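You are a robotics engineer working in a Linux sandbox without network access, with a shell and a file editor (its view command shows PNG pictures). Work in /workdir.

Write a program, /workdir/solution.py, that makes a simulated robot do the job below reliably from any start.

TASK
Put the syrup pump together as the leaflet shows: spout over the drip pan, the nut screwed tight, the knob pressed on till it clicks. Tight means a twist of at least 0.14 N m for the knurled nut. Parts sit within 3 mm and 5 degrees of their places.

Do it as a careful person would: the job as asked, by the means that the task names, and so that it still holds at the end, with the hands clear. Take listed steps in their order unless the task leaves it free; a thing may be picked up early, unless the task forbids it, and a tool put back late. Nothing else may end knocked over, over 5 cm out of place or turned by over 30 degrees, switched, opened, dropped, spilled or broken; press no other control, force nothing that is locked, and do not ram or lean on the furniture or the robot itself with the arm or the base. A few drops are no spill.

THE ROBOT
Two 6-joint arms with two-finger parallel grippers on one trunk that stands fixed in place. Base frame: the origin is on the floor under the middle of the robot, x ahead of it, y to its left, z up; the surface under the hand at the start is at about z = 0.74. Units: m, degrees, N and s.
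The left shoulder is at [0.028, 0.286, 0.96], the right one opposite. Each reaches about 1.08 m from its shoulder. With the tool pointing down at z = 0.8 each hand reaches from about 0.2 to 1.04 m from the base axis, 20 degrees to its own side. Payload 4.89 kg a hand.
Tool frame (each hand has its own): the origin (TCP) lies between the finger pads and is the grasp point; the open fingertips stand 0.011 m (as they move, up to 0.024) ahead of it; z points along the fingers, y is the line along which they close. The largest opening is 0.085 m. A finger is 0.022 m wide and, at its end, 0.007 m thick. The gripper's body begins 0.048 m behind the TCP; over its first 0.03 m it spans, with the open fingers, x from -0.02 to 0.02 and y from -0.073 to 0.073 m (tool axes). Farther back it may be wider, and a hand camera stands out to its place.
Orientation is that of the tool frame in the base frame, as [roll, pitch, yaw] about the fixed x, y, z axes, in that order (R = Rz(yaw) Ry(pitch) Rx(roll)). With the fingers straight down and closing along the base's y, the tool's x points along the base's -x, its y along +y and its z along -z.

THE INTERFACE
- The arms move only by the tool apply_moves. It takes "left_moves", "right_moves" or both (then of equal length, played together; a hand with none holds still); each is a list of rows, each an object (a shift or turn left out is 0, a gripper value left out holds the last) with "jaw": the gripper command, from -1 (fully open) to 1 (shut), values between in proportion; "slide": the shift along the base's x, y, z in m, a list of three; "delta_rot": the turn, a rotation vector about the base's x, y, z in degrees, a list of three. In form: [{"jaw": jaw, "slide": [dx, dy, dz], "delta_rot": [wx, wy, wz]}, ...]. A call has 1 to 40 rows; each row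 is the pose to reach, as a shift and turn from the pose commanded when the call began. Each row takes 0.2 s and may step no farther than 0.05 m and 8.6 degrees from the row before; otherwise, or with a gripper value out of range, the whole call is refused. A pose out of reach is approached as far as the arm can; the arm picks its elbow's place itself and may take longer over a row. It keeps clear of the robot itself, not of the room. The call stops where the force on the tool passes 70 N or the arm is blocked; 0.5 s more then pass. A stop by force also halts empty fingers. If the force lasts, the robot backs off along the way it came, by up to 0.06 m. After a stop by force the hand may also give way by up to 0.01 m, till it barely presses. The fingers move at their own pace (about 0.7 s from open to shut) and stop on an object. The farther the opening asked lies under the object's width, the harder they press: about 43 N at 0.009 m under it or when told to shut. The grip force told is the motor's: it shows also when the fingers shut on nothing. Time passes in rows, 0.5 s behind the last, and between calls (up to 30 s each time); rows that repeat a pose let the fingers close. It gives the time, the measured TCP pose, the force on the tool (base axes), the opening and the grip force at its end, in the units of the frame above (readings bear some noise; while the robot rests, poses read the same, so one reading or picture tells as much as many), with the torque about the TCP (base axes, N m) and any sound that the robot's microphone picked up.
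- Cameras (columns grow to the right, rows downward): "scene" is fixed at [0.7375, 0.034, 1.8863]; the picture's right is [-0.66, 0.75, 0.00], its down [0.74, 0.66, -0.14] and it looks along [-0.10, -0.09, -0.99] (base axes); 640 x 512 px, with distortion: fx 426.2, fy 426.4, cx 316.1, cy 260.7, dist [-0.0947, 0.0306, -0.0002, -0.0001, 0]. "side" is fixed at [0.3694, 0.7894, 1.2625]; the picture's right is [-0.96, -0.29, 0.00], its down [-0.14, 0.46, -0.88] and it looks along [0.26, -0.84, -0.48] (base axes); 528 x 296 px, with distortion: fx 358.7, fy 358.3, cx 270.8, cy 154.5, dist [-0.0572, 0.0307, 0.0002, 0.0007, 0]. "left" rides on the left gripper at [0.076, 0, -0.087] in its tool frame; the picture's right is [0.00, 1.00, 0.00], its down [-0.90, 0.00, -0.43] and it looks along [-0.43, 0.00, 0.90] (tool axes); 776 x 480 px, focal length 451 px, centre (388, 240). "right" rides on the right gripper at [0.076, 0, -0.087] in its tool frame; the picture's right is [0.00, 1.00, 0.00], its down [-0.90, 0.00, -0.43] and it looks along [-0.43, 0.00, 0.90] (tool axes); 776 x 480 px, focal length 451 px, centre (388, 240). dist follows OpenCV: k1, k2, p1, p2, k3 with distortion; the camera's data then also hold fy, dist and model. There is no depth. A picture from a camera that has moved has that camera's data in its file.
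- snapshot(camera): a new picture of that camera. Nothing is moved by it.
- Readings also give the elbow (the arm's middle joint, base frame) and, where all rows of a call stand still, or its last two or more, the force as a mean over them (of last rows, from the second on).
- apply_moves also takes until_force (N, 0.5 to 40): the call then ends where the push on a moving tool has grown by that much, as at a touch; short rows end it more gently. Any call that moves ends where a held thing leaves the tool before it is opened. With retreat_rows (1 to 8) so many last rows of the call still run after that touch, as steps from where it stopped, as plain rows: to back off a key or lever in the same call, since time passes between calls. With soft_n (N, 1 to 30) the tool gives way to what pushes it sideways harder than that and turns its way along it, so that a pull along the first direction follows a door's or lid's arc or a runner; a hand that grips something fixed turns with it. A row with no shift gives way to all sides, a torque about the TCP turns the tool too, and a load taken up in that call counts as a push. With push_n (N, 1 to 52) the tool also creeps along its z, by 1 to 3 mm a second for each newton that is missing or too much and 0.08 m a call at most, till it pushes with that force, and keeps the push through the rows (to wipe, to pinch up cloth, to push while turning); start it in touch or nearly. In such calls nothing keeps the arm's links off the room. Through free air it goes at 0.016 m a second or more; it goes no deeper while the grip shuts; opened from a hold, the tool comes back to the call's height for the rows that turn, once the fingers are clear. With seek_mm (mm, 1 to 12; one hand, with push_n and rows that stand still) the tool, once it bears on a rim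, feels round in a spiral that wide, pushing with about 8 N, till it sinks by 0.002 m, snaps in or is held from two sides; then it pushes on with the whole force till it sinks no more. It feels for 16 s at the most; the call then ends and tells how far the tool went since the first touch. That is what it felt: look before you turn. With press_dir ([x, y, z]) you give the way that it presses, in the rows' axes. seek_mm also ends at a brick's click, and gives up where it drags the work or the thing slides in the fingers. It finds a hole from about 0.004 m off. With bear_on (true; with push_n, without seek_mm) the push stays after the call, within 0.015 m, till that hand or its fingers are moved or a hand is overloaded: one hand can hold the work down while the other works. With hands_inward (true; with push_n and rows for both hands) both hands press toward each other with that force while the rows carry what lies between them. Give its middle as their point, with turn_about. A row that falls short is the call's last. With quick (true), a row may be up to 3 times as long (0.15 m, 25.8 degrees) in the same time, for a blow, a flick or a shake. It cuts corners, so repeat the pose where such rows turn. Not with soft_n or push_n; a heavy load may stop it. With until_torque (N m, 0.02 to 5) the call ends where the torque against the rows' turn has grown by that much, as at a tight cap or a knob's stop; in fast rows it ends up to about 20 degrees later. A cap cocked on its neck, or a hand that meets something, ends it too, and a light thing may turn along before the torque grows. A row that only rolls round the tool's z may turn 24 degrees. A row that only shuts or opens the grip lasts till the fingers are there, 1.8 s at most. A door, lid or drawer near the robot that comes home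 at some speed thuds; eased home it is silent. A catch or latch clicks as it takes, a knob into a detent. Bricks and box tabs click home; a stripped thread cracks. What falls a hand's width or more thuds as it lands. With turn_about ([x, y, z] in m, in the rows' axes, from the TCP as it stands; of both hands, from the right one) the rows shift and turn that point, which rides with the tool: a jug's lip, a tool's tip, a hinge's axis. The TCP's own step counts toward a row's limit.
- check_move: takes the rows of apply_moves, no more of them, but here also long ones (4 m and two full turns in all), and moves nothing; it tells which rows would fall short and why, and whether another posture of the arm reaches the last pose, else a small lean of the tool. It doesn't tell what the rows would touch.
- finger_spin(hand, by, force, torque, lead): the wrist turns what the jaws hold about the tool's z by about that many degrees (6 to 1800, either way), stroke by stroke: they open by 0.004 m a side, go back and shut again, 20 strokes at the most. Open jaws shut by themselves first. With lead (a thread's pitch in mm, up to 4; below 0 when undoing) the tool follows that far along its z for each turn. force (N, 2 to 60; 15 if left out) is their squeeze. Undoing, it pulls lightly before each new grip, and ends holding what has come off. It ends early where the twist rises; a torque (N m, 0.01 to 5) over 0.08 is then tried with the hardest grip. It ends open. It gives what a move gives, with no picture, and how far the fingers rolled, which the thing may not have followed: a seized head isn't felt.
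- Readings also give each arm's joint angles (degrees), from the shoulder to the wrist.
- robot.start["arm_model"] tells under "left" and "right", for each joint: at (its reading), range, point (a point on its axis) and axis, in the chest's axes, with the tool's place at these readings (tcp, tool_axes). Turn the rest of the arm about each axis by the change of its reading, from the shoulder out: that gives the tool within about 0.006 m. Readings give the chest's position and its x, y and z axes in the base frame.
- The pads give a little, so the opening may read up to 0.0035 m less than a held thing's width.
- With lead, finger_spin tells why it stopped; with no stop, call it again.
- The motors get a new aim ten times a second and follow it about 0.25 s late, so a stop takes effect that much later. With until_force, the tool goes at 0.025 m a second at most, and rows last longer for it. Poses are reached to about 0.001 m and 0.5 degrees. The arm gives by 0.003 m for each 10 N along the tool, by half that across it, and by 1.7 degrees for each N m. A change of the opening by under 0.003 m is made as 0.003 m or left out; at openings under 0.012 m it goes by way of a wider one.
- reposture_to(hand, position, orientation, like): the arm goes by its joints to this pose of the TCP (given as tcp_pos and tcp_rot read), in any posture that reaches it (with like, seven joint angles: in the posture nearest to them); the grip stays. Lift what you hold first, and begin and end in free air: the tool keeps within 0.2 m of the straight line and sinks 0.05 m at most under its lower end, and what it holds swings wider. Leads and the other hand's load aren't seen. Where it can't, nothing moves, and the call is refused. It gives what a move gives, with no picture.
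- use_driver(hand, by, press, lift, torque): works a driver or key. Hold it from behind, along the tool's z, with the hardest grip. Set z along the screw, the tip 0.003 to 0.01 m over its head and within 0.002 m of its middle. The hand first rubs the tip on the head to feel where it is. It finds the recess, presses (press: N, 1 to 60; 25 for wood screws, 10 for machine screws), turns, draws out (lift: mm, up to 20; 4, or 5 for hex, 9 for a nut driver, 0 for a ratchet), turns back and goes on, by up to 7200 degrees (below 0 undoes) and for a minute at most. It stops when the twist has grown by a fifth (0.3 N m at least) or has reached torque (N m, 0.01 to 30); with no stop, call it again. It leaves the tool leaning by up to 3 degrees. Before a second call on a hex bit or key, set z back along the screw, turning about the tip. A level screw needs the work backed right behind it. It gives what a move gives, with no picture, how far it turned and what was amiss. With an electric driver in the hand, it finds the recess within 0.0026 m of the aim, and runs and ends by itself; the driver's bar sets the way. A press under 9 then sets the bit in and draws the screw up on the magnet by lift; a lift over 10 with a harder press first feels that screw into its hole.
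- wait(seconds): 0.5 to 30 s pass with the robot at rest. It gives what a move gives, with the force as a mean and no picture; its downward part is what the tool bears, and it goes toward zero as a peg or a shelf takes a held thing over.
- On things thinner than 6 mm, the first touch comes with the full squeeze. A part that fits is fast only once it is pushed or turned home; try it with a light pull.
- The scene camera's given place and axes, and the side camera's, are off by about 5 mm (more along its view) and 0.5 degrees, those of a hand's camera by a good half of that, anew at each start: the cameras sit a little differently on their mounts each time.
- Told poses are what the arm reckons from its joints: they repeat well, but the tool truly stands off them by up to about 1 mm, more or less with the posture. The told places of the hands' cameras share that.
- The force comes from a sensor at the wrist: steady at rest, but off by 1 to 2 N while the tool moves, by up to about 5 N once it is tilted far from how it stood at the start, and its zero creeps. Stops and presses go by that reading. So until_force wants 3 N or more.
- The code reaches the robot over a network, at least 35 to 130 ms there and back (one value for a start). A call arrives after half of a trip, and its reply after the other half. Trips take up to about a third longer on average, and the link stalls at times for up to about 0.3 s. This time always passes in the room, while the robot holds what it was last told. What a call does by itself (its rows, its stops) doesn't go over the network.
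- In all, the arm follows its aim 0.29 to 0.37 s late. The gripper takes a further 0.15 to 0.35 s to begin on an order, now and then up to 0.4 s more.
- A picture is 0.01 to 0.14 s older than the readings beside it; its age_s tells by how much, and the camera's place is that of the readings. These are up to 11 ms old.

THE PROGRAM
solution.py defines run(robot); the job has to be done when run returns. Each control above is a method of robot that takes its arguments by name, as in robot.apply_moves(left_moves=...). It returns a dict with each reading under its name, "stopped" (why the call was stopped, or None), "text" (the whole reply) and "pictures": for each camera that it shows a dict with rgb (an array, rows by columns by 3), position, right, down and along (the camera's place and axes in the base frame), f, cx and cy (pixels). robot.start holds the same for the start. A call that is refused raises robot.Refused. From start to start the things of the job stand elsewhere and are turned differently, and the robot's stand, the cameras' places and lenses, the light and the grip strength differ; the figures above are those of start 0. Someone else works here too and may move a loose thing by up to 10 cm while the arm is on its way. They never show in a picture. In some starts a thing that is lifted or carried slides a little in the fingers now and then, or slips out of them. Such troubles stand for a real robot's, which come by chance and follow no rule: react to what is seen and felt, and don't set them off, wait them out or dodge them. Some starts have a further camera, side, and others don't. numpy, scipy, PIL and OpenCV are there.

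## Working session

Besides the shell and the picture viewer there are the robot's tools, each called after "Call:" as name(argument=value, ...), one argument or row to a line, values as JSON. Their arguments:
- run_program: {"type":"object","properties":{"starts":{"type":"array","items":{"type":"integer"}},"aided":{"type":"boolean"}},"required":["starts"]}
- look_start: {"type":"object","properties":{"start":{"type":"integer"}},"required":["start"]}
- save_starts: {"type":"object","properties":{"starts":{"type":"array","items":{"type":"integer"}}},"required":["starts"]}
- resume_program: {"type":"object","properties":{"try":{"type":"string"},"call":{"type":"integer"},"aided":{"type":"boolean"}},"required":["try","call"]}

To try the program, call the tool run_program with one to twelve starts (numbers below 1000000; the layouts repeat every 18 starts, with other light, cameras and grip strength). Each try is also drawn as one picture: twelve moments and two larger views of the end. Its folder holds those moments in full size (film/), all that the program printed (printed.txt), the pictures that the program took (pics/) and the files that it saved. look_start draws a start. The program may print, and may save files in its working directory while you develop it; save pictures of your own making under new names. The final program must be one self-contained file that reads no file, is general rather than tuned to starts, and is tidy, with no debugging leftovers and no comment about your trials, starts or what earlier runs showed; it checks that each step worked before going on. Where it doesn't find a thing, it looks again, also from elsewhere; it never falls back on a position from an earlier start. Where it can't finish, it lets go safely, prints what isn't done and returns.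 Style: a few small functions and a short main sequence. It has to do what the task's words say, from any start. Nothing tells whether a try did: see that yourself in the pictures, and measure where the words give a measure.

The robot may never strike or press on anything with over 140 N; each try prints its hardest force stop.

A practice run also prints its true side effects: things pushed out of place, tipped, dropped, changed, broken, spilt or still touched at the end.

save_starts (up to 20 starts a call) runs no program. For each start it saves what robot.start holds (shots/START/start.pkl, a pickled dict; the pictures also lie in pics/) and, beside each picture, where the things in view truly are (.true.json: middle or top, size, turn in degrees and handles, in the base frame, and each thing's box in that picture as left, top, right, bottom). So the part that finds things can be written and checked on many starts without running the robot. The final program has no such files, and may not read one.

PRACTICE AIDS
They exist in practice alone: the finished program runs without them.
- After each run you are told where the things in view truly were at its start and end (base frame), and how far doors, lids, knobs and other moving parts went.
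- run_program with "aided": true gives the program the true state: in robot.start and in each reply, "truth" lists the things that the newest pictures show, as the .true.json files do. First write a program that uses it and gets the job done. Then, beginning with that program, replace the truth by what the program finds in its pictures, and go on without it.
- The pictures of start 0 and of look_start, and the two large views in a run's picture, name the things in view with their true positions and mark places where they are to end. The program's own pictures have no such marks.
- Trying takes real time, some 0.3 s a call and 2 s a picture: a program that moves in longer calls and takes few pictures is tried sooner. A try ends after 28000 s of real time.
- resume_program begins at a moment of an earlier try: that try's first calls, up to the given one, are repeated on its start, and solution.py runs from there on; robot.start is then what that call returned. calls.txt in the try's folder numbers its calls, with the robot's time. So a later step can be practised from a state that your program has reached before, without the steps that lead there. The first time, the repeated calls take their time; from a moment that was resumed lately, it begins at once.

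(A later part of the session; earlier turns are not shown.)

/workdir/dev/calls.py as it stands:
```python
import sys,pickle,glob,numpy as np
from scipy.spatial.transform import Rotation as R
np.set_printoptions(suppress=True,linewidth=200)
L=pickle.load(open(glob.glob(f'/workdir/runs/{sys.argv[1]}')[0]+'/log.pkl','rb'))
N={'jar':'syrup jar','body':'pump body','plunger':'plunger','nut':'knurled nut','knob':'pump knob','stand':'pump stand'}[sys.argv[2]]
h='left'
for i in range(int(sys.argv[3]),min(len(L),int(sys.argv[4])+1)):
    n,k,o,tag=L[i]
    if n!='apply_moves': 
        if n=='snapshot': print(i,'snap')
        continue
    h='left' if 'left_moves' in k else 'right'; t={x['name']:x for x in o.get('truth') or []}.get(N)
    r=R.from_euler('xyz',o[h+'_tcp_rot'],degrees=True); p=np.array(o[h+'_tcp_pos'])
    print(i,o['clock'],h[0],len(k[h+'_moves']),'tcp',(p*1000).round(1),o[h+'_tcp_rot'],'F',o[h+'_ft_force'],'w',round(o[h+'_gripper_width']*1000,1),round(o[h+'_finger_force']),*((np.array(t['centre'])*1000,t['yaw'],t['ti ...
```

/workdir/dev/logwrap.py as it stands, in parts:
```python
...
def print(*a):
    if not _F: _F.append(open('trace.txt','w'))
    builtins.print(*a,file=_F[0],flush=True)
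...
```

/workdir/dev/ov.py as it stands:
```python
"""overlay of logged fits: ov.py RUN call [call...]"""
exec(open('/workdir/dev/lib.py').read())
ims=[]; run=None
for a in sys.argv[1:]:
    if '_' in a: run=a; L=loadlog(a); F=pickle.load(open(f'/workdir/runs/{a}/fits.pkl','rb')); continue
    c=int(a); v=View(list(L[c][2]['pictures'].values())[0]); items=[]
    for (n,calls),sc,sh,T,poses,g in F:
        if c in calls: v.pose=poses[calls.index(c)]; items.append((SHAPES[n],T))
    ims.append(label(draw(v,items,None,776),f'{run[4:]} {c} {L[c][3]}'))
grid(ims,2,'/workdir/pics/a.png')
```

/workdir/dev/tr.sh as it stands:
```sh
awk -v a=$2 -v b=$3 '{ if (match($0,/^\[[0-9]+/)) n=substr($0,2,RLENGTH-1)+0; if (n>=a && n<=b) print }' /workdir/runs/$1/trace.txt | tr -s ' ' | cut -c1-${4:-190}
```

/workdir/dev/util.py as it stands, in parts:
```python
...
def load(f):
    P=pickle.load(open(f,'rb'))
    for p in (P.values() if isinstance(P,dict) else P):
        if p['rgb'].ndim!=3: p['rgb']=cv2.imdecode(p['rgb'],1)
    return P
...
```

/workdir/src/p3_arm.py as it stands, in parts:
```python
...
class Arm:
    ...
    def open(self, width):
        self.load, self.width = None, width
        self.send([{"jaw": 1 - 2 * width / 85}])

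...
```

View /workdir/runs/025_start62/film.png

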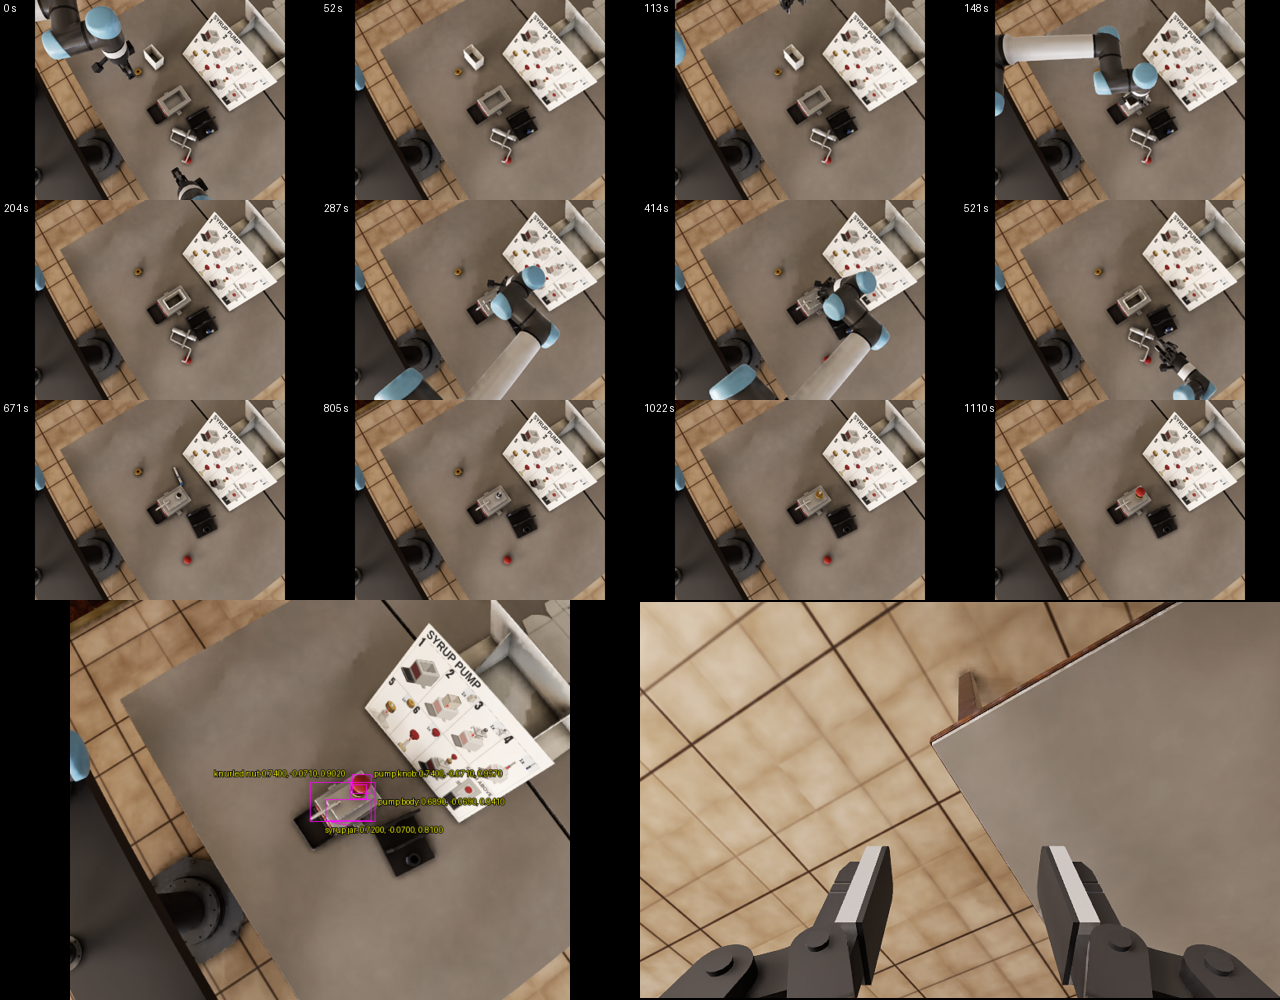

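```bash
cd /workdir && python3 dev/calls.py 025_start57 body 90 97 | cut -c1-200; python3 dev/calls.py 025_start57 nut 238 244| cut -c1-200; python3 dev/calls.py 025_start60 body 90 97| cut -c1-200;  python3 dev/calls.py 025_start60 body 110 116| cut -c1-200; python3 dev/calls.py 025_start60 body 129 136| cut -c1-200; echo; python3 dev/calls.py 025_start70 nut 216 227| cut -c1-200; sh dev/tr.sh 025_start70 210 245
```

```text
91 snap
92 253.4 l 1 tcp [773.8 165.2 817. ] [158.8, -46.5, -68.1] F [-0.5, -0.7, 1.1] w 39.2 0 [821.  77. 766.] 93.0 79 in [ 31. -49.  96.]  
93 256.7 l 13 tcp [770.  126.6 784.9] [158.7, -46.0, -68.0] F [-0.6, -0.7, 0.8] w 39.2 0 [821.  77. 766.] 93.0 79 in [ 32. -49.  45.]  
94 258.0 l 1 tcp [770.  126.6 785. ] [158.7, -46.0, -68.0] F [0.0, -0.5, 1.0] w 25.9 47 [821.  76. 766.] 93.0 79 in [ 32. -48.  46.]  
95 259.8 l 5 tcp [769.1 127.4 809.4] [158.8, -46.6, -68.0] F [-0.2, -1.1, 1.0] w 0.0 37 [813.  86. 766.] 95.0 79 in [  6. -49.  56.] STOP 
96 261.3 l 1 tcp [769.1 127.4 809.3] [158.8, -46.6, -68.0] F [-0.1, -1.1, 0.9] w 38.9 0 [813.  86. 766.] 95.0 79 in [  6. -49.  56.]  
97 266.1 l 20 tcp [ 495.3  609.2 1104.1] [-164.9, -3.6, -129.5] F [-0.5, 0.0, -0.1] w 38.9 0 [813.  86. 766.] 95.0 79 in [ 180. -467.  489.]  
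238 snap
239 530.7 l 1 tcp [811.9 283.2 819.3] [179.8, 15.1, 150.0] F [-0.8, -0.4, 0.4] w 49.0 0 [826. 274. 749.] 115.0 0 in [ 2. -1. 72.]  
240 534.0 l 13 tcp [822.8 276.3 770.9] [-179.7, 14.8, 150.1] F [-0.4, -0.7, 0.6] w 49.0 0 [826. 274. 749.] 115.0 0 in [ 2. -0. 22.]  
241 536.1 l 1 tcp [822.7 276.3 771. ] [-179.7, 14.8, 150.1] F [-0.2, -0.2, 1.0] w 37.4 47 [826. 274. 749.] 115.0 0 in [ 2. -0. 22.]  
242 537.9 l 5 tcp [822.3 276.9 795.2] [179.9, 15.1, 150.0] F [-0.1, -0.3, -0.3] w 0.0 26 [830. 267. 749.] 96.0 0 in [ 1. -5. 48.] STOP 
243 539.6 l 1 tcp [822.3 277.  795.2] [179.9, 15.1, 150.0] F [-0.4, -0.5, 0.0] w 49.7 0 [830. 267. 749.] 96.0 0 in [ 1. -5. 48.]  
244 544.3 l 20 tcp [ 422.7  663.6 1118.3] [179.7, 3.5, -163.4] F [0.3, 0.3, -0.6] w 49.7 0 [830. 267. 749.] 96.0 0 in [-254. -498.  383.]  
91 snap
92 251.7 l 1 tcp [768.8 256.4 817.2] [159.8, -46.2, -84.0] F [1.4, 0.6, 1.3] w 38.8 0 [793. 158. 766.] 78.0 79 in [ 33. -50.  97.]  
93 255.1 l 13 tcp [755.1 221.  785.1] [158.9, -46.6, -83.3] F [1.2, 0.5, 1.7] w 38.8 0 [793. 158. 766.] 78.0 79 in [ 32. -51.  47.]  
94 256.4 l 1 tcp [755.1 221.1 785.2] [158.9, -46.6, -83.3] F [0.7, 0.3, 2.4] w 26.0 51 [792. 159. 766.] 79.0 79 in [ 31. -49.  46.]  
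95 258.1 l 5 tcp [755.  220.8 810.9] [159.6, -46.4, -83.9] F [1.3, -0.3, 3.6] w 0.0 38 [789. 165. 766.] 79.0 79 in [  8. -52.  59.] STOP 
96 259.7 l 1 tcp [755.  220.8 810.9] [159.6, -46.5, -83.9] F [2.0, 0.2, 1.1] w 38.8 0 [789. 165. 766.] 78.0 79 in [  8. -52.  59.]  
97 264.5 l 20 tcp [ 383.4  642.1 1119.6] [-172.4, -1.8, -142.7] F [0.2, -0.7, 1.2] w 38.8 0 [789. 165. 766.] 78.0 79 in [ -45. -573.  432.]  
110 snap
111 299.4 l 1 tcp [764.5 262.8 817.5] [159.5, -46.2, -83.3] F [1.4, -0.7, 1.6] w 38.8 0 [789. 165. 766.] 78.0 79 in [ 32. -50.  96.]  
112 302.8 l 13 tcp [751.3 226.9 783.3] [159.3, -46.7, -83.7] F [1.9, 0.0, 1.2] w 38.8 0 [789. 165. 766.] 78.0 79 in [ 32. -50.  45.]  
113 304.3 l 1 tcp [751.3 227.  783.4] [159.3, -46.7, -83.6] F [1.8, 0.4, 1.1] w 26.0 51 [789. 165. 766.] 79.0 79 in [ 32. -50.  45.]  
114 306.4 l 6 tcp [751.  226.6 809.8] [160.0, -46.6, -83.6] F [0.5, -0.3, 0.2] w 0.0 40 [783. 174. 766.] 79.0 79 in [  7. -49.  58.] STOP 
115 308.0 l 1 tcp [750.9 226.6 809.8] [160.0, -46.6, -83.6] F [0.4, -0.4, 0.2] w 38.8 0 [783. 174. 766.] 79.0 79 in [  7. -49.  58.]  
116 312.8 l 20 tcp [ 382.   641.9 1118.7] [-172.4, -1.7, -143.1] F [0.0, -1.2, 0.9] w 38.8 0 [783. 174. 766.] 79.0 79 in [ -50. -563.  430.]  
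129 snap
130 348.7 l 1 tcp [756.5 272.4 818.1] [159.8, -46.5, -82.8] F [1.2, 0.0, 1.6] w 38.8 0 [783. 174. 766.] 79.0 79 in [ 32. -51.  98.]  
131 352.1 l 13 tcp [744.  236.3 785. ] [159.2, -46.4, -82.1] F [1.4, 0.4, 1.5] w 38.8 0 [783. 174. 766.] 79.0 79 in [ 32. -50.  47.]  
132 353.6 l 1 tcp [744.  236.4 785. ] [159.2, -46.4, -82.2] F [0.9, 0.9, 1.8] w 26.0 51 [782. 174. 766.] 80.0 79 in [ 32. -49.  47.]  
133 355.6 l 6 tcp [743.8 236.  810.9] [159.1, -46.4, -82.0] F [1.1, -0.1, -1.4] w 26.0 51 [782. 174. 792.] 80.0 79 in [ 32. -49.  47.]  
134 357.0 l 3 tcp [743.7 235.7 835.7] [159.1, -46.4, -82.0] F [1.5, 0.1, -2.3] w 26.0 51 [782. 174. 816.] 80.0 79 in [ 32. -49.  47.]  
136 snap

216 snap
217 472.2 l 1 tcp [745.5 457.8 958. ] [-180.0, -0.1, 119.8] F [-0.1, -1.1, -0.2] w 49.2 0 [714. 352. 749.] -52.0 0 in [-77. -80. 209.]  
218 475.5 l 13 tcp [714.3 351.  825.4] [179.8, -0.1, -149.9] F [0.1, 0.2, 0.3] w 49.2 0 [714. 352. 749.] -52.0 0 in [-0.  1. 76.]  
220 snap
221 478.1 l 1 tcp [715.3 352.  816.1] [-179.7, -0.1, -150.0] F [-0.2, -0.7, -0.2] w 49.2 0 [737. 302. 749.] -51.0 0 in [  6. -54.  67.]  
222 481.4 l 13 tcp [714.4 351.9 766.4] [179.6, 0.3, -150.0] F [-1.2, -0.6, 0.3] w 49.2 0 [752. 269. 749.] -51.0 0 in [  9. -91.  17.]  
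223 483.0 l 1 tcp [714.4 351.9 766.4] [179.6, 0.2, -150.0] F [-1.0, -0.3, 0.5] w 0.0 35 [752. 269. 749.] -51.0 0 in [  9. -91.  17.]  
224 484.9 l 1 tcp [714.4 351.8 766.4] [179.6, 0.2, -150.0] F [-1.2, -0.5, 0.7] w 48.8 0 [752. 269. 749.] -51.0 0 in [  9. -91.  17.]  
225 486.5 l 5 tcp [714.4 351.6 826. ] [179.6, 0.3, -150.0] F [-0.5, -1.0, -0.1] w 48.8 0 [752. 269. 749.] -51.0 0 in [  9. -91.  76.]  
226 491.1 l 19 tcp [ 300.1  649.1 1120. ] [-179.8, 0.0, -150.0] F [0.1, -0.5, 0.1] w 48.8 0 [752. 269. 749.] -51.0 0 in [-201. -554.  373.]  
227 snap
[216 464s] locate 7.4 sh 0.71 moved 0.1mm 0.0d nut [714.3 351.2 749.3] yaw -0.0 tilt 0.0 ERR [ 0.3 -0.8 0.3] yaw -52.0 tilt 0
[216 464s] PLAN nut seat 1.0 left 37 [ 0. 0. 14.] lean 0 0
Trying again: the fingers missed the nut
[233 501s] locate 5.7 sh 0.74 moved 0.8mm 0.0d nut [714.8 351.8 749.3] yaw -0.0 tilt 0.0 ERR [-37.2 82.8 0.3] yaw -51.0 tilt 0
[233 501s] locate 7.2 sh 0.72 moved 0.5mm 2.1d nut [752. 268.7 749.6] yaw -0.0 tilt 2.1 ERR [ 0. -0.3 0.6] yaw -51.0 tilt 0
[233 501s] PLAN nut seat 0.9 left 37 [ 0. 0. 14.] lean 0 0
[242 521s] pre 5.4 sh 0.73 moved 0.5mm 0.0d nut [752.6 268.8 749.6] yaw 0.0 tilt 0.0 ERR [ -0.4 -0.2 -50.4] yaw -51.0 tilt 0
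[244 522s] load 5.2 sh 0.75 moved 1.2mm 0.0d nut [753.6 268.9 798.9] yaw 0.2 tilt 0.1 ERR [ 0.6 -0.1 -0.1] yaw -50.0 tilt 0
```

```bash
cd /workdir && sh dev/tr.sh 025_start62 79 282; python3 dev/calls.py 025_start62 body 108 127 | cut -c1-200
```

```text
[79 183s] inspect 11.1 sh 0.73 moved 2.0mm 0.3d jar [721.2 -68.8 810.4] yaw 90.1 tilt 0.1 ERR [1.2 1.2 0.4] yaw -90.0 tilt 0
[79 183s] inspect 12.4 sh 0.76 moved 1.9mm 0.5d housing [687. -70. 783.6] yaw 90.8 tilt 0.0
[79 183s] inspect ('jar',) -> 1.5
[89 213s] locate 12.4 sh 0.75 moved 0.1mm 0.1d body [ 632.2 -266.8 765.8] yaw 122.6 tilt 78.7 ERR [ 1.2 0.2 -0.2] yaw -58.0 tilt 79
[89 213s] locate 10.0 sh 0.75 moved 0.8mm 0.1d plunger [ 783.2 -298. 805.5] yaw 129.9 tilt 0.6 ERR [ 0.2 -1. 0.5] yaw -93.0 tilt 0
[89 213s] locate 5.7 sh 0.58 moved 2.6mm 1.2d knob [ 613.5 -357.3 756.7] yaw -58.8 tilt 58.0 ERR [-0.5 -0.3 2.7] yaw 143.0 tilt 0
[89 213s] locate 11.0 sh 0.70 moved 0.6mm 0.1d stand [ 787.3 -250.6 788.8] yaw -93.3 tilt 0.3 ERR [ 1.3 -1.6 -1.2] yaw -93.0 tilt 0
[89 213s] PLAN body seat 2.8 right 27 [ 0. -20. 25.] lean 59 30
[98 260s] pre 7.6 sh 0.67 moved 1.2mm 0.3d body [ 631.5 -266. 765.8] yaw 122.2 tilt 78.4 ERR [-22.5 -24. -12.2] yaw -65.0 tilt 52
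[100 261s] load 2.2 sh 0.52 moved 26.4mm 41.0d body [ 655.2 -243.2 781.8] yaw 115.6 tilt 53.8 ERR [ 1.2 -2.2 3.8] yaw -65.0 tilt 52
[106 272s] sight 9.9 sh 0.80 moved 2.0mm 0.2d jar [720. -70.4 810.2] yaw 89.8 tilt 0.1 ERR [-0. -0.4 0.2] yaw -90.0 tilt 0
[109 278s] load 3.8 sh 0.60 moved 2.9mm 6.1d body [692.8 -72.3 941.2] yaw 88.3 tilt 5.9 ERR [1.8 0.7 3.2] yaw -91.0 tilt 5
[116 289s] load 4.3 sh 0.60 moved 1.2mm 0.9d body [689.6 -71.2 849.2] yaw 91.2 tilt 0.6 ERR [ 2.6 -0.2 2.2] yaw -89.0 tilt 1
[124 298s] press 6N steps 8 over floor 9.7 -> 5.7 side [-0.4 0.1] peak [-1.7, 0.7, 4.6] end [ 2.1 -0.9 3.6 0.03 -0.24 -0.01]
[125 lower ] STOPPED: stopped in row 2 (right hand): it sank and bears again, or is held from two sides; the commanded pose is now t
[125 lower ] SEEK ['the right tool went since the first touch: [-0.0005, -0.0024, -0.0003]']
[126 309s] lower False [-1.5 -1.4 4.1]
[134 322s] sight 7.0 sh 0.77 moved 1.4mm 0.2d jar [719.6 -71.7 809.9] yaw 90.1 tilt 0.1 ERR [ 0.6 -0.7 -0.1] yaw -90.0 tilt 0
[137 326s] load 4.4 sh 0.61 moved 3.9mm 4.1d body [691.6 -72.9 940.3] yaw 89.1 tilt 4.0 ERR [1.6 0.1 2.3] yaw -91.0 tilt 3
[144 338s] load 4.5 sh 0.60 moved 0.1mm 0.2d body [689.7 -71.9 850.4] yaw 90.7 tilt 0.3 ERR [1.7 0.1 1.4] yaw -89.0 tilt 1
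[154 348s] press 6N steps 10 over floor 10.9 -> 4.8 side [-0.9 0.9] peak [-1.1, 0.2, 4.4] end [ 1.5 -1.1 2.1 0.15 -0.1 -0.02]
[155 lower ] STOPPED: stopped in row 2 (right hand): it sank and bears again, or is held from two sides; the commanded pose is now t
[155 lower ] SEEK ['the right tool went since the first touch: [0.0032, 0.0035, 0.0003]']
[156 356s] lower False [2.1 4.1 4.1]
[164 368s] sight 6.9 sh 0.74 moved 1.6mm 0.0d jar [720.6 -70.5 809.9] yaw 90.0 tilt 0.0 ERR [ 0.6 -1.5 -0.1] yaw -90.0 tilt 0
[167 373s] load 3.9 sh 0.55 moved 1.0mm 2.4d body [691. -72.7 942.9] yaw 91.6 tilt 2.5 ERR [ 2. -0.7 0.9] yaw -89.0 tilt 1
[174 386s] load 4.7 sh 0.61 moved 0.4mm 0.1d body [691.4 -71.1 851.2] yaw 90.5 tilt 0.1 ERR [ 1.4 -0.1 1.2] yaw -90.0 tilt 2
[184 396s] press 6N steps 10 over floor 11.5 -> 4.6 side [-1.6 -0.3] peak [-1.6, 1.8, 2.5] end [ 0.2 1. 3.1 0.06 -0.11 0.03]
[185 lower ] SEEK ['the right tool went since the first touch: [0.0027, 0.0014, -0.0004]']
[186 414s] lower False [0.7 2.3 4. ]
[194 427s] sight 7.1 sh 0.76 moved 0.7mm 0.0d jar [720.9 -71.1 809.7] yaw 90.1 tilt 0.0 ERR [ 0.9 -1.1 -0.3] yaw -90.0 tilt 0
[197 431s] load 4.1 sh 0.56 moved 0.6mm 1.0d body [690.7 -72.8 944.3] yaw 91.3 tilt 0.8 ERR [1.7 0.2 0.3] yaw -89.0 tilt 2
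[204 442s] load 4.6 sh 0.60 moved 1.2mm 0.7d body [690.7 -71.2 852. ] yaw 91.1 tilt 0.5 ERR [ 1.7 -0.2 1. ] yaw -89.0 tilt 2
[213 452s] press 6N steps 9 over floor 12.8 -> 6.4 side [-0.8 0.1] peak [-1.1, -0.5, 4.1] end [0.2 0.6 0.7 0. 0.05 0.04]
[214 lower ] SEEK ['the right tool went since the first touch: [0.0002, -0.0015, -0.0008]']
[215 470s] lower False [-0.5 -0.2 4. ]
Trying again: the body does not go in
[229 504s] locate 11.4 sh 0.73 moved 0.0mm 0.2d body [ 626.2 -257. 765.9] yaw 123.4 tilt 78.7 ERR [ 1.2 0. -0.1] yaw -57.0 tilt 79
[229 504s] locate 6.0 sh 0.67 moved 8.8mm 0.1d plunger [ 783.1 -289.6 807.7] yaw 129.9 tilt 0.6 ERR [-1.9 -1.6 2.7] yaw -98.0 tilt 0
[229 504s] locate 4.7 sh 0.47 moved 1.6mm 0.2d knob [ 612.5 -356. 756.6] yaw -59.0 tilt 58.0 ERR [-1.5 1. 2.6] yaw 143.0 tilt 0
[229 504s] locate 9.1 sh 0.66 moved 10.9mm 4.4d stand [ 793.4 -241.6 789.1] yaw -97.7 tilt 0.3 ERR [ 1.4 -1.6 -0.9] yaw -98.0 tilt 0
[229 504s] PLAN body seat 2.8 right 27 [ 0. -20. 25.] lean 59 30
[238 531s] pre 7.7 sh 0.69 moved 0.8mm 0.2d body [ 625.6 -256.5 765.9] yaw 123.6 tilt 78.6 ERR [ 1.6 -0.5 -49.1] yaw -58.0 tilt 79
[240 532s] load 6.0 sh 0.68 moved 0.5mm 0.5d body [ 625.2 -255.6 815.8] yaw 120.4 tilt 78.3 ERR [0.2 0.4 0.8] yaw -58.0 tilt 79
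[247 545s] sight 4.7 sh 0.71 moved 0.6mm 0.3d jar [720.7 -70.5 809.4] yaw 89.8 tilt 0.1 ERR [ 0.7 -0.5 -0.6] yaw -90.0 tilt 0
[250 549s] load 5.0 sh 0.64 moved 1.9mm 4.3d body [692.7 -72.4 941.2] yaw 91.1 tilt 4.2 ERR [0.7 0.6 0.2] yaw -89.0 tilt 3
[257 560s] load 4.4 sh 0.64 moved 0.3mm 0.3d body [690.5 -71.9 850.2] yaw 90.7 tilt 0.4 ERR [0.5 0.1 0.2] yaw -89.0 tilt 1
[264 568s] press 6N steps 7 over floor 10.7 -> 9.4 side [0. 0.1] peak [-1.5, -0.5, 5.1] end [ 0.4 -0.1 4.4 -0.18 0.08 -0.03]
[265 lower ] STOPPED: stopped in row 2 (right hand): it sank and bears again, or is held from two sides; the commanded pose is now t
[265 lower ] SEEK ['the right tool went since the first touch: [-0.0016, 0.0006, -0.0071]']
[266 574s] lower True [-1.2 0.1 1.5]
[273 580s] press 6N steps 7 over floor 4.5 -> 4.5 side [-0.9 0.3] peak [-2.4, 0.8, 7.2] end [-0.8 -0.5 2.7 0.07 -0.12 -0. ]
[281 590s] inspect 7.8 sh 0.68 moved 1.2mm 1.3d body [690.6 -71.9 839.6] yaw 89.9 tilt 1.0 ERR [ 2.6 -1.9 -1.4] yaw -91.0 tilt 0
[281 590s] inspect 3.7 sh 0.59 moved 1.2mm 0.0d jar [719.5 -70.6 809.5] yaw 89.7 tilt 0.1 ERR [-0.5 0.4 -0.5] yaw -90.0 tilt 0
[281 590s] inspect ('body',) -> -0.4
109 snap
110 280.5 r 2 tcp [740.9 -71.4 996.7] [-179.2, -16.3, 135.3] F [-0.3, 1.1, -2.5] w 26.1 38 [688. -72. 930.] -89.0 1 in [ 17. -37.  75.]  
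111 285.2 r 20 tcp [741.2 -70.3 917.2] [-178.7, -16.6, 134.6] F [-0.1, -0.2, -3.0] w 26.1 38 [688. -71. 851.] -89.0 2 in [ 16. -37.  75.]  
112 286.1 r 1 tcp [740.5 -71.6 917.5] [-179.2, -16.6, 135.3] F [0.1, 0.3, -3.2] w 26.1 38 [687. -72. 851.] -89.0 1 in [ 17. -37.  75.]  
113 287.0 r 1 tcp [741.4 -70.5 916.6] [-178.8, -16.5, 134.7] F [0.0, 0.5, -2.9] w 26.1 38 [688. -71. 851.] -89.0 2 in [ 17. -37.  74.]  
114 287.9 r 1 tcp [740.5 -71.5 913.4] [-179.4, -16.5, 134.8] F [-0.1, 0.6, -3.0] w 26.1 38 [687. -71. 847.] -89.0 1 in [ 18. -37.  75.]  
116 snap
117 291.4 r 1 tcp [740.6 -71.3 911.4] [-179.4, -16.5, 134.8] F [0.4, 0.3, -2.8] w 26.1 37 [687. -71. 845.] -89.0 1 in [ 18. -37.  75.]  
118 292.3 r 1 tcp [740.8 -71.2 909.8] [-179.3, -16.5, 134.8] F [-1.1, 0.1, -2.6] w 26.1 38 [688. -71. 843.] -89.0 1 in [ 17. -36.  75.]  
119 293.4 r 1 tcp [740.5 -71.5 909.4] [-179.5, -16.6, 134.9] F [-0.8, 2.3, 1.5] w 26.1 38 [688. -71. 843.] -89.0 1 in [ 17. -36.  75.]  
120 294.3 r 1 tcp [740.6 -71.4 909.2] [-179.6, -16.6, 135.0] F [-1.0, 1.3, 2.9] w 26.1 38 [688. -71. 842.] -89.0 1 in [ 17. -36.  75.]  
121 295.4 r 1 tcp [740.5 -71.4 909.3] [-179.4, -16.7, 135.1] F [-1.7, 0.7, 4.6] w 26.1 38 [688. -71. 842.] -89.0 1 in [ 17. -36.  76.]  
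122 296.2 r 1 tcp [739.9 -71.5 909.2] [-179.7, -16.5, 135.2] F [0.6, 1.3, 1.6] w 26.1 38 [688. -71. 842.] -89.0 0 in [ 17. -36.  75.]  
123 297.1 r 1 tcp [740.  -71.5 909.3] [-179.6, -16.6, 135.1] F [-0.2, 0.6, 3.0] w 26.1 38 [688. -71. 842.] -89.0 0 in [ 16. -36.  75.]  
124 298.1 r 1 tcp [740.  -71.4 909.4] [-179.5, -16.6, 135.1] F [2.0, -0.3, 0.6] w 26.1 38 [688. -71. 842.] -89.0 0 in [ 16. -36.  76.]  
125 308.2 r 2 tcp [739.6 -73.6 909.1] [-179.9, -17.4, 135.3] F [-0.3, 0.9, -2.8] w 26.1 38 [687. -72. 842.] -90.0 1 in [ 17. -36.  76.] STOP 
126 309.1 r 1 tcp [739.7 -73.5 909. ] [-179.9, -17.3, 135.2] F [-0.6, 0.6, -1.1] w 26.1 38 [687. -72. 842.] -90.0 1 in [ 17. -36.  75.]  
127 313.8 r 20 tcp [739.6 -73.8 986.8] [-179.9, -17.4, 135.3] F [-0.8, 0.0, -4.3] w 26.1 37 [687. -72. 920.] -90.0 1 in [ 17. -36.  75.]  
```

```bash
cd /workdir && cat > dev/moved.py <<'E'
"""when did things move while not held?"""
import sys,pickle,glob,numpy as np
for d in sorted(sum([glob.glob('/workdir/runs/'+a) for a in sys.argv[1:]],[])):
    L=pickle.load(open(d+'/log.pkl','rb')); last={}; o=[]
    for i,l in enumerate(L):
        for t in l[2].get('truth') or []:
            n=t['name']; c=np.array(t['centre'])
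            if n in last and np.linalg.norm(c-last[n][1])>.0025:
                r=next(x[2] for x in L[i::-1] if 'left_tcp_pos' in x[2])
                held=any(r[h+'_finger_force']>10 and np.linalg.norm(c-r[h+'_tcp_pos'])<.1 for h in('left','right'))
                if not held or 'stand' in n: o.append(f"{n.split()[-1]} {last[n][0]}-{i}({l[3].strip()}) {((c-last[n][1])*1000).round().astype(int)}")
            last[n]=(i,c)
    print(d[-12:],'; '.join(o))
E
python3 dev/moved.py '025*' '024*'; python3 dev/calls.py 025_start62 body 95 103 | cut -c1-200; python3 dev/calls.py 025_start62 body 215 223 | cut -c1-200;  python3 dev/calls.py 025_start62 stand 215 223 | cut -c1-200; sh dev/tr.sh 025_start59 144 260; sh dev/tr.sh 025_start59 359 410
```

```text
/024_start37 stand 158-159() [4 1 6]; stand 159-160() [ 6 -6 16]; plunger 162-163(sight) [ -3 -35 -41]; stand 162-163(sight) [  3 -30 -23]; nut 288-289() [-1 -1 -3]
/024_start41 stand 161-162() [3 1 0]
/024_start43 nut 367-368() [-1  0 -3]; knob 431-432(sight) [186  17 -46]; knob 432-433(inspect knob) [-55   2   0]; knob 490-491() [1 3 0]
/024_start47 nut 272-273() [ 3  0 -3]
/024_start48 nut 280-281() [ 1  0 -3]
/024_start51 jar 61-62() [ 52 -25   0]; knob 542-543(sight) [126 246 -49]
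/025_start56 
/025_start57 nut 295-296() [ 1  1 -3]
/025_start58 nut 260-261() [ 1 -1 -3]
/025_start59 nut 307-308() [ 0 -2 -3]
/025_start60 plunger 199-200(sight) [108 173 -44]; plunger 200-201(sight) [ -4  -1 -13]; nut 322-323() [ 0 -1 -3]
/025_start62 stand 97-98() [3 2 0]; stand 217-218() [3 7 0]; plunger 301-302(sight) [ 34 294 -53]; plunger 302-303(sight) [ 10  35 -52]; nut 442-443() [ 0  1 -3]
/025_start63 nut 260-261() [ 0 -2 -3]
/025_start64 
/025_start67 jar 27-28() [-64  10   0]
/025_start68 nut 260-261() [-1  0 -3]
/025_start70 nut 220-221() [ 23 -50   0]; nut 221-222() [ 15 -33   0]
/025_start71 
95 255.3 r 13 tcp [ 697.9 -287.8  781.5] [127.0, -30.1, 166.8] F [-2.8, 1.3, -2.9] w 38.9 0 [ 631. -267.  766.] -58.0 79 in [ 53. -36.  33.]  
96 256.7 r 1 tcp [ 698.  -287.9  781.5] [127.0, -30.2, 166.8] F [-2.5, 1.2, -3.3] w 26.1 38 [ 631. -267.  766.] -58.0 79 in [ 53. -36.  33.]  
97 258.6 r 6 tcp [ 698.6 -287.7  807.4] [126.8, -29.5, 166.4] F [-3.0, 2.2, -6.3] w 26.1 38 [ 632. -266.  791.] -55.0 79 in [ 53. -36.  33.]  
98 259.9 r 3 tcp [ 698.5 -287.6  832. ] [126.8, -29.7, 166.4] F [-2.6, 0.9, -6.0] w 26.4 29 [ 654. -242.  778.] -65.0 52 in [ 20. -39.  71.]  
100 snap
101 266.9 r 16 tcp [ 682.2 -122.  1034.5] [-178.9, -10.9, 132.4] F [0.0, -0.9, -2.8] w 26.1 38 [ 633. -125.  965.] -91.0 5 in [ 17. -37.  75.]  
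103 snap
215 470.0 r 1 tcp [744.4 -75.3 909.2] [-179.6, -24.4, 133.7] F [-0.8, 4.5, 3.4] w 26.1 38 [690. -71. 842.] -91.0 1 in [  9. -36.  78.]  
216 474.7 r 20 tcp [743.8 -76.6 984.7] [-178.9, -24.4, 133.1] F [-0.9, 0.5, -4.5] w 26.1 38 [689. -73. 916.] -91.0 1 in [  8. -36.  80.]  
217 476.1 r 4 tcp [ 744.9  -75.1 1004.2] [-179.6, -24.4, 133.8] F [0.0, 1.0, -3.7] w 26.1 38 [691. -72. 935.] -91.0 1 in [  7. -36.  80.]  
218 480.7 r 19 tcp [ 699.3 -289.8  825.4] [124.6, -29.8, 167.1] F [-0.6, -0.1, 6.5] w 26.4 38 [ 655. -235.  775.] -69.0 56 in [ 23. -34.  76.]  
219 484.3 r 18 tcp [ 697.4 -286.7  784.6] [127.4, -30.0, 166.6] F [-2.2, 2.6, -1.0] w 26.1 38 [ 625. -257.  766.] -57.0 79 in [ 58. -36.  43.] STOP 
220 485.6 r 1 tcp [ 697.1 -286.2  784.1] [128.5, -30.0, 166.5] F [-2.5, 2.5, -2.9] w 38.9 0 [ 625. -257.  766.] -57.0 79 in [ 58. -35.  43.]  
221 487.2 r 5 tcp [ 703.8 -335.9  816.4] [128.5, -30.0, 166.5] F [-2.9, 2.6, -3.6] w 38.9 0 [ 625. -257.  766.] -57.0 79 in [ 57. -35. 102.]  
222 491.8 r 19 tcp [ 300.1 -649.9 1120.4] [179.7, 0.1, 149.8] F [-0.2, 0.1, -0.3] w 38.9 0 [ 625. -257.  766.] -57.0 79 in [-83. 501. 357.]  
223 snap
215 470.0 r 1 tcp [744.4 -75.3 909.2] [-179.6, -24.4, 133.7] F [-0.8, 4.5, 3.4] w 26.1 38 [ 789. -247.  790.] -94.0 0 in [-190.  -86.   45.]  
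216 474.7 r 20 tcp [743.8 -76.6 984.7] [-178.9, -24.4, 133.1] F [-0.9, 0.5, -4.5] w 26.1 38 [ 789. -247.  790.] -94.0 0 in [-222.  -81.  115.]  
217 476.1 r 4 tcp [ 744.9  -75.1 1004.2] [-179.6, -24.4, 133.8] F [0.0, 1.0, -3.7] w 26.1 38 [ 789. -247.  790.] -94.0 0 in [-229.  -86.  132.]  
218 480.7 r 19 tcp [ 699.3 -289.8  825.4] [124.6, -29.8, 167.1] F [-0.6, -0.1, 6.5] w 26.4 38 [ 792. -240.  790.] -98.0 0 in [-86.  46.  52.]  
219 484.3 r 18 tcp [ 697.4 -286.7  784.6] [127.4, -30.0, 166.6] F [-2.2, 2.6, -1.0] w 26.1 38 [ 792. -240.  790.] -98.0 0 in [-68.  77.  26.] STOP 
220 485.6 r 1 tcp [ 697.1 -286.2  784.1] [128.5, -30.0, 166.5] F [-2.5, 2.5, -2.9] w 38.9 0 [ 792. -240.  790.] -98.0 0 in [-68.  78.  24.]  
221 487.2 r 5 tcp [ 703.8 -335.9  816.4] [128.5, -30.0, 166.5] F [-2.9, 2.6, -3.6] w 38.9 0 [ 792. -240.  790.] -98.0 0 in [-68.  78.  84.]  
222 491.8 r 19 tcp [ 300.1 -649.9 1120.4] [179.7, 0.1, 149.8] F [-0.2, 0.1, -0.3] w 38.9 0  
223 snap
[144 322s] inspect 8.2 sh 0.66 moved 2.4mm 0.9d body [738.4 -18.5 843. ] yaw 90.0 tilt 0.9 ERR [-0.6 1.5 2. ] yaw -90.0 tilt 0
[144 322s] inspect 3.8 sh 0.66 moved 1.5mm 0.1d jar [768.1 -20.1 810.6] yaw 89.5 tilt 0.5 ERR [-1.9 -0.1 0.6] yaw 90.0 tilt 0
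[144 322s] inspect ('body',) -> 1.9
[154 354s] locate 8.0 sh 0.65 moved 3.4mm 2.4d plunger [ 882.8 -203.3 804.4] yaw 89.8 tilt 9.0 ERR [ 0.8 0.7 -1.6] yaw -55.0 tilt 9
[154 354s] locate 12.4 sh 0.69 moved 2.2mm 0.1d stand [ 857.9 -171.7 788.8] yaw -57.0 tilt 0.3 ERR [ 0.9 -0.7 -1.2] yaw -57.0 tilt 0
[154 354s] PLAN plunger seat 0.4 right 12 [ 0. 0. 97.] lean 9 0
[163 384s] pre 6.5 sh 0.71 moved 0.2mm 0.1d plunger [ 882.6 -203.5 804.4] yaw 89.9 tilt 8.8 ERR [ 0.6 -3.5 -51.6] yaw -55.0 tilt 9
[165 385s] load 7.3 sh 0.77 moved 1.3mm 0.5d plunger [ 882.7 -199.4 854.8] yaw 90.2 tilt 8.3 ERR [ 0.7 0.6 -1.2] yaw -55.0 tilt 9
[172 400s] sight 6.8 sh 0.62 moved 1.5mm 0.1d body [738.7 -19.4 841.9] yaw 90.0 tilt 0.8 ERR [-0.3 0.6 0.9] yaw -90.0 tilt 0
[175 405s] load 6.0 sh 0.69 moved 0.9mm 0.2d plunger [786.8 -20.5 984.1] yaw -149.9 tilt 0.3 ERR [-0.2 0.5 -0.9] yaw 65.0 tilt 0
[182 412s] load 6.6 sh 0.73 moved 0.6mm 0.2d plunger [787.6 -21.1 968.2] yaw -149.9 tilt 0.3 ERR [-0.4 0.9 -0.8] yaw 65.0 tilt 0
[194 424s] press 17N steps 12 over floor 11.5 -> 4.7 side [-1.1 0.4] peak [-0.3, -0.6, 17.2] end [ 0. 0.3 6.3 -0.05 -0.09 -0.02]
[195 lower ] STOPPED: stopped in row 2 (right hand): it sank and bears again, or is held from two sides; the commanded pose is now t
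[195 lower ] SEEK ['the right tool went since the first touch: [0.0039, 0.0019, -0.043]']
[197 438s] lower True [ 0.5 0.6 12.3]
[209 448s] press 25N steps 12 over floor 15.3 -> -0.1 side [-0.6 0.6] peak [-1.0, -1.3, 24.1] end [ 0.8 1.8 8.4 -0.01 -0.22 0. ]
[220 470s] inspect 4.4 sh 0.59 moved 1.5mm 0.7d plunger [787.3 -20.6 907.5] yaw 90.0 tilt 0.7 ERR [-2.7 -0.6 9.5] yaw 67.0 tilt 0
[220 470s] inspect 6.8 sh 0.62 moved 1.3mm 0.1d body [737.7 -20.2 842.3] yaw 90.1 tilt 0.8 ERR [-1.3 -0.2 1.3] yaw -90.0 tilt 0
[220 470s] inspect ('plunger',) -> 8.1
[248 524s] press 35N steps 16 over floor 12.1 -> -1.7 side [0.8 0.7] peak [-1.5, -1.7, 27.4] end [2. 1.7 8.3 0.13 0.08 0. ]
[256 535s] inspect 4.2 sh 0.59 moved 2.2mm 1.3d plunger [789.5 -19.6 897.5] yaw 90.1 tilt 1.3 ERR [ 0.5 1.4 -0.5] yaw 67.0 tilt 0
[256 535s] inspect 8.8 sh 0.68 moved 3.1mm 0.2d body [740.8 -20.1 842.2] yaw 89.9 tilt 0.8 ERR [1.8 0.9 1.2] yaw -90.0 tilt 0
[256 535s] inspect ('plunger',) -> -1.8
[359 769s] locate 8.2 sh 0.73 moved 0.8mm 0.3d knob [ 826.3 -541. 752.3] yaw 0.0 tilt 0.3 ERR [ 0.3 0. -1.7] yaw 18.0 tilt 0
[359 769s] PLAN knob seat 0.4 right 39 [ 0. 0. 18.] lean 0 0
[368 788s] pre 5.4 sh 0.69 moved 0.3mm 0.0d knob [ 825.9 -541.3 752.7] yaw -0.0 tilt 0.0 ERR [ -0.1 0.7 -50.3] yaw 18.0 tilt 1
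[370 789s] load 3.9 sh 0.60 moved 2.6mm 1.7d knob [ 825.3 -543.2 803.5] yaw 0.2 tilt 1.8 ERR [-0.7 -1.2 0.5] yaw 18.0 tilt 1
[376 799s] sight 3.4 sh 0.58 moved 0.9mm 0.1d plunger [788.5 -19.6 896.6] yaw 90.1 tilt 1.2 ERR [-0.5 0.4 -1.4] yaw 66.0 tilt 0
[379 804s] load 3.4 sh 0.55 moved 0.6mm 0.2d knob [789.6 -20. 988. ] yaw -29.9 tilt 0.2 ERR [-1.4 -1. 1. ] yaw -12.0 tilt 1
[386 810s] load 3.7 sh 0.59 moved 0.3mm 0.4d knob [790. -20.2 971.1] yaw -29.9 tilt 0.3 ERR [-2. -1.2 0.1] yaw -12.0 tilt 1
[394 818s] press 6N steps 8 over floor 10.5 -> 9.0 side [-0.7 0.1] peak [0.4, -0.4, 7.2] end [-0.4 -0.2 4.1 -0.01 -0.08 -0.01]
[395 lower ] STOPPED: stopped in row 2 (right hand): it sank and bears again, or is held from two sides; the commanded pose is now t
[395 lower ] SEEK ['the right tool went since the first touch: [-0.0012, -0.0033, -0.0109]']
[396 824s] lower True [-1.6 -4.2 3.2]
[401 press ] HEARD: snap
[402 830s] press 40N steps 6 over floor 6.2 -> 5.0 side [0.2 0.6] peak [-0.5, 0.2, 15.9] end [-0.4 0.5 5.2 -0.06 -0.04 0.01]
[410 839s] inspect 7.3 sh 0.68 moved 2.3mm 1.4d knob [791.4 -20.5 954.7] yaw 90.0 tilt 1.4 ERR [ 1.4 1.5 -2.3] yaw -12.0 tilt 1
[410 839s] inspect 0.3 sh 0.35 moved 0.7mm 0.0d plunger [789. -20.1 896.6] yaw 90.1 tilt 1.2 ERR [-1. 0.9 -0.4] yaw 66.0 tilt 1
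[410 839s] inspect ('knob',) -> -1.0
The pump is put together.
calls 413 pictures 65 clock 848.2 cpu 240
```

```bash
cd /workdir && export OMP_NUM_THREADS=1 OPENBLAS_NUM_THREADS=1; cp -r src /tmp/src_025; python3 - <<'E'
import pickle
L=pickle.load(open('/workdir/runs/025_start59/log.pkl','rb')); print([i for i in range(210,222) if L[i][0]=='snapshot'],[i for i in range(370,378) if L[i][0]=='snapshot'])
E
python3 dev/ov.py 025_start59 217 220 373 376
```

```text
[216, 220] [370, 373, 376]Traceback (most recent call last):
  File "/workdir/dev/ov.py", line 6, in <module>
    c=int(a); v=View(list(L[c][2]['pictures'].values())[0]); items=[]
                     ~~~~~~~~~~~~~~~~~~~~~~~~~~~~~~~~~~^^^
IndexError: list index out of range
```

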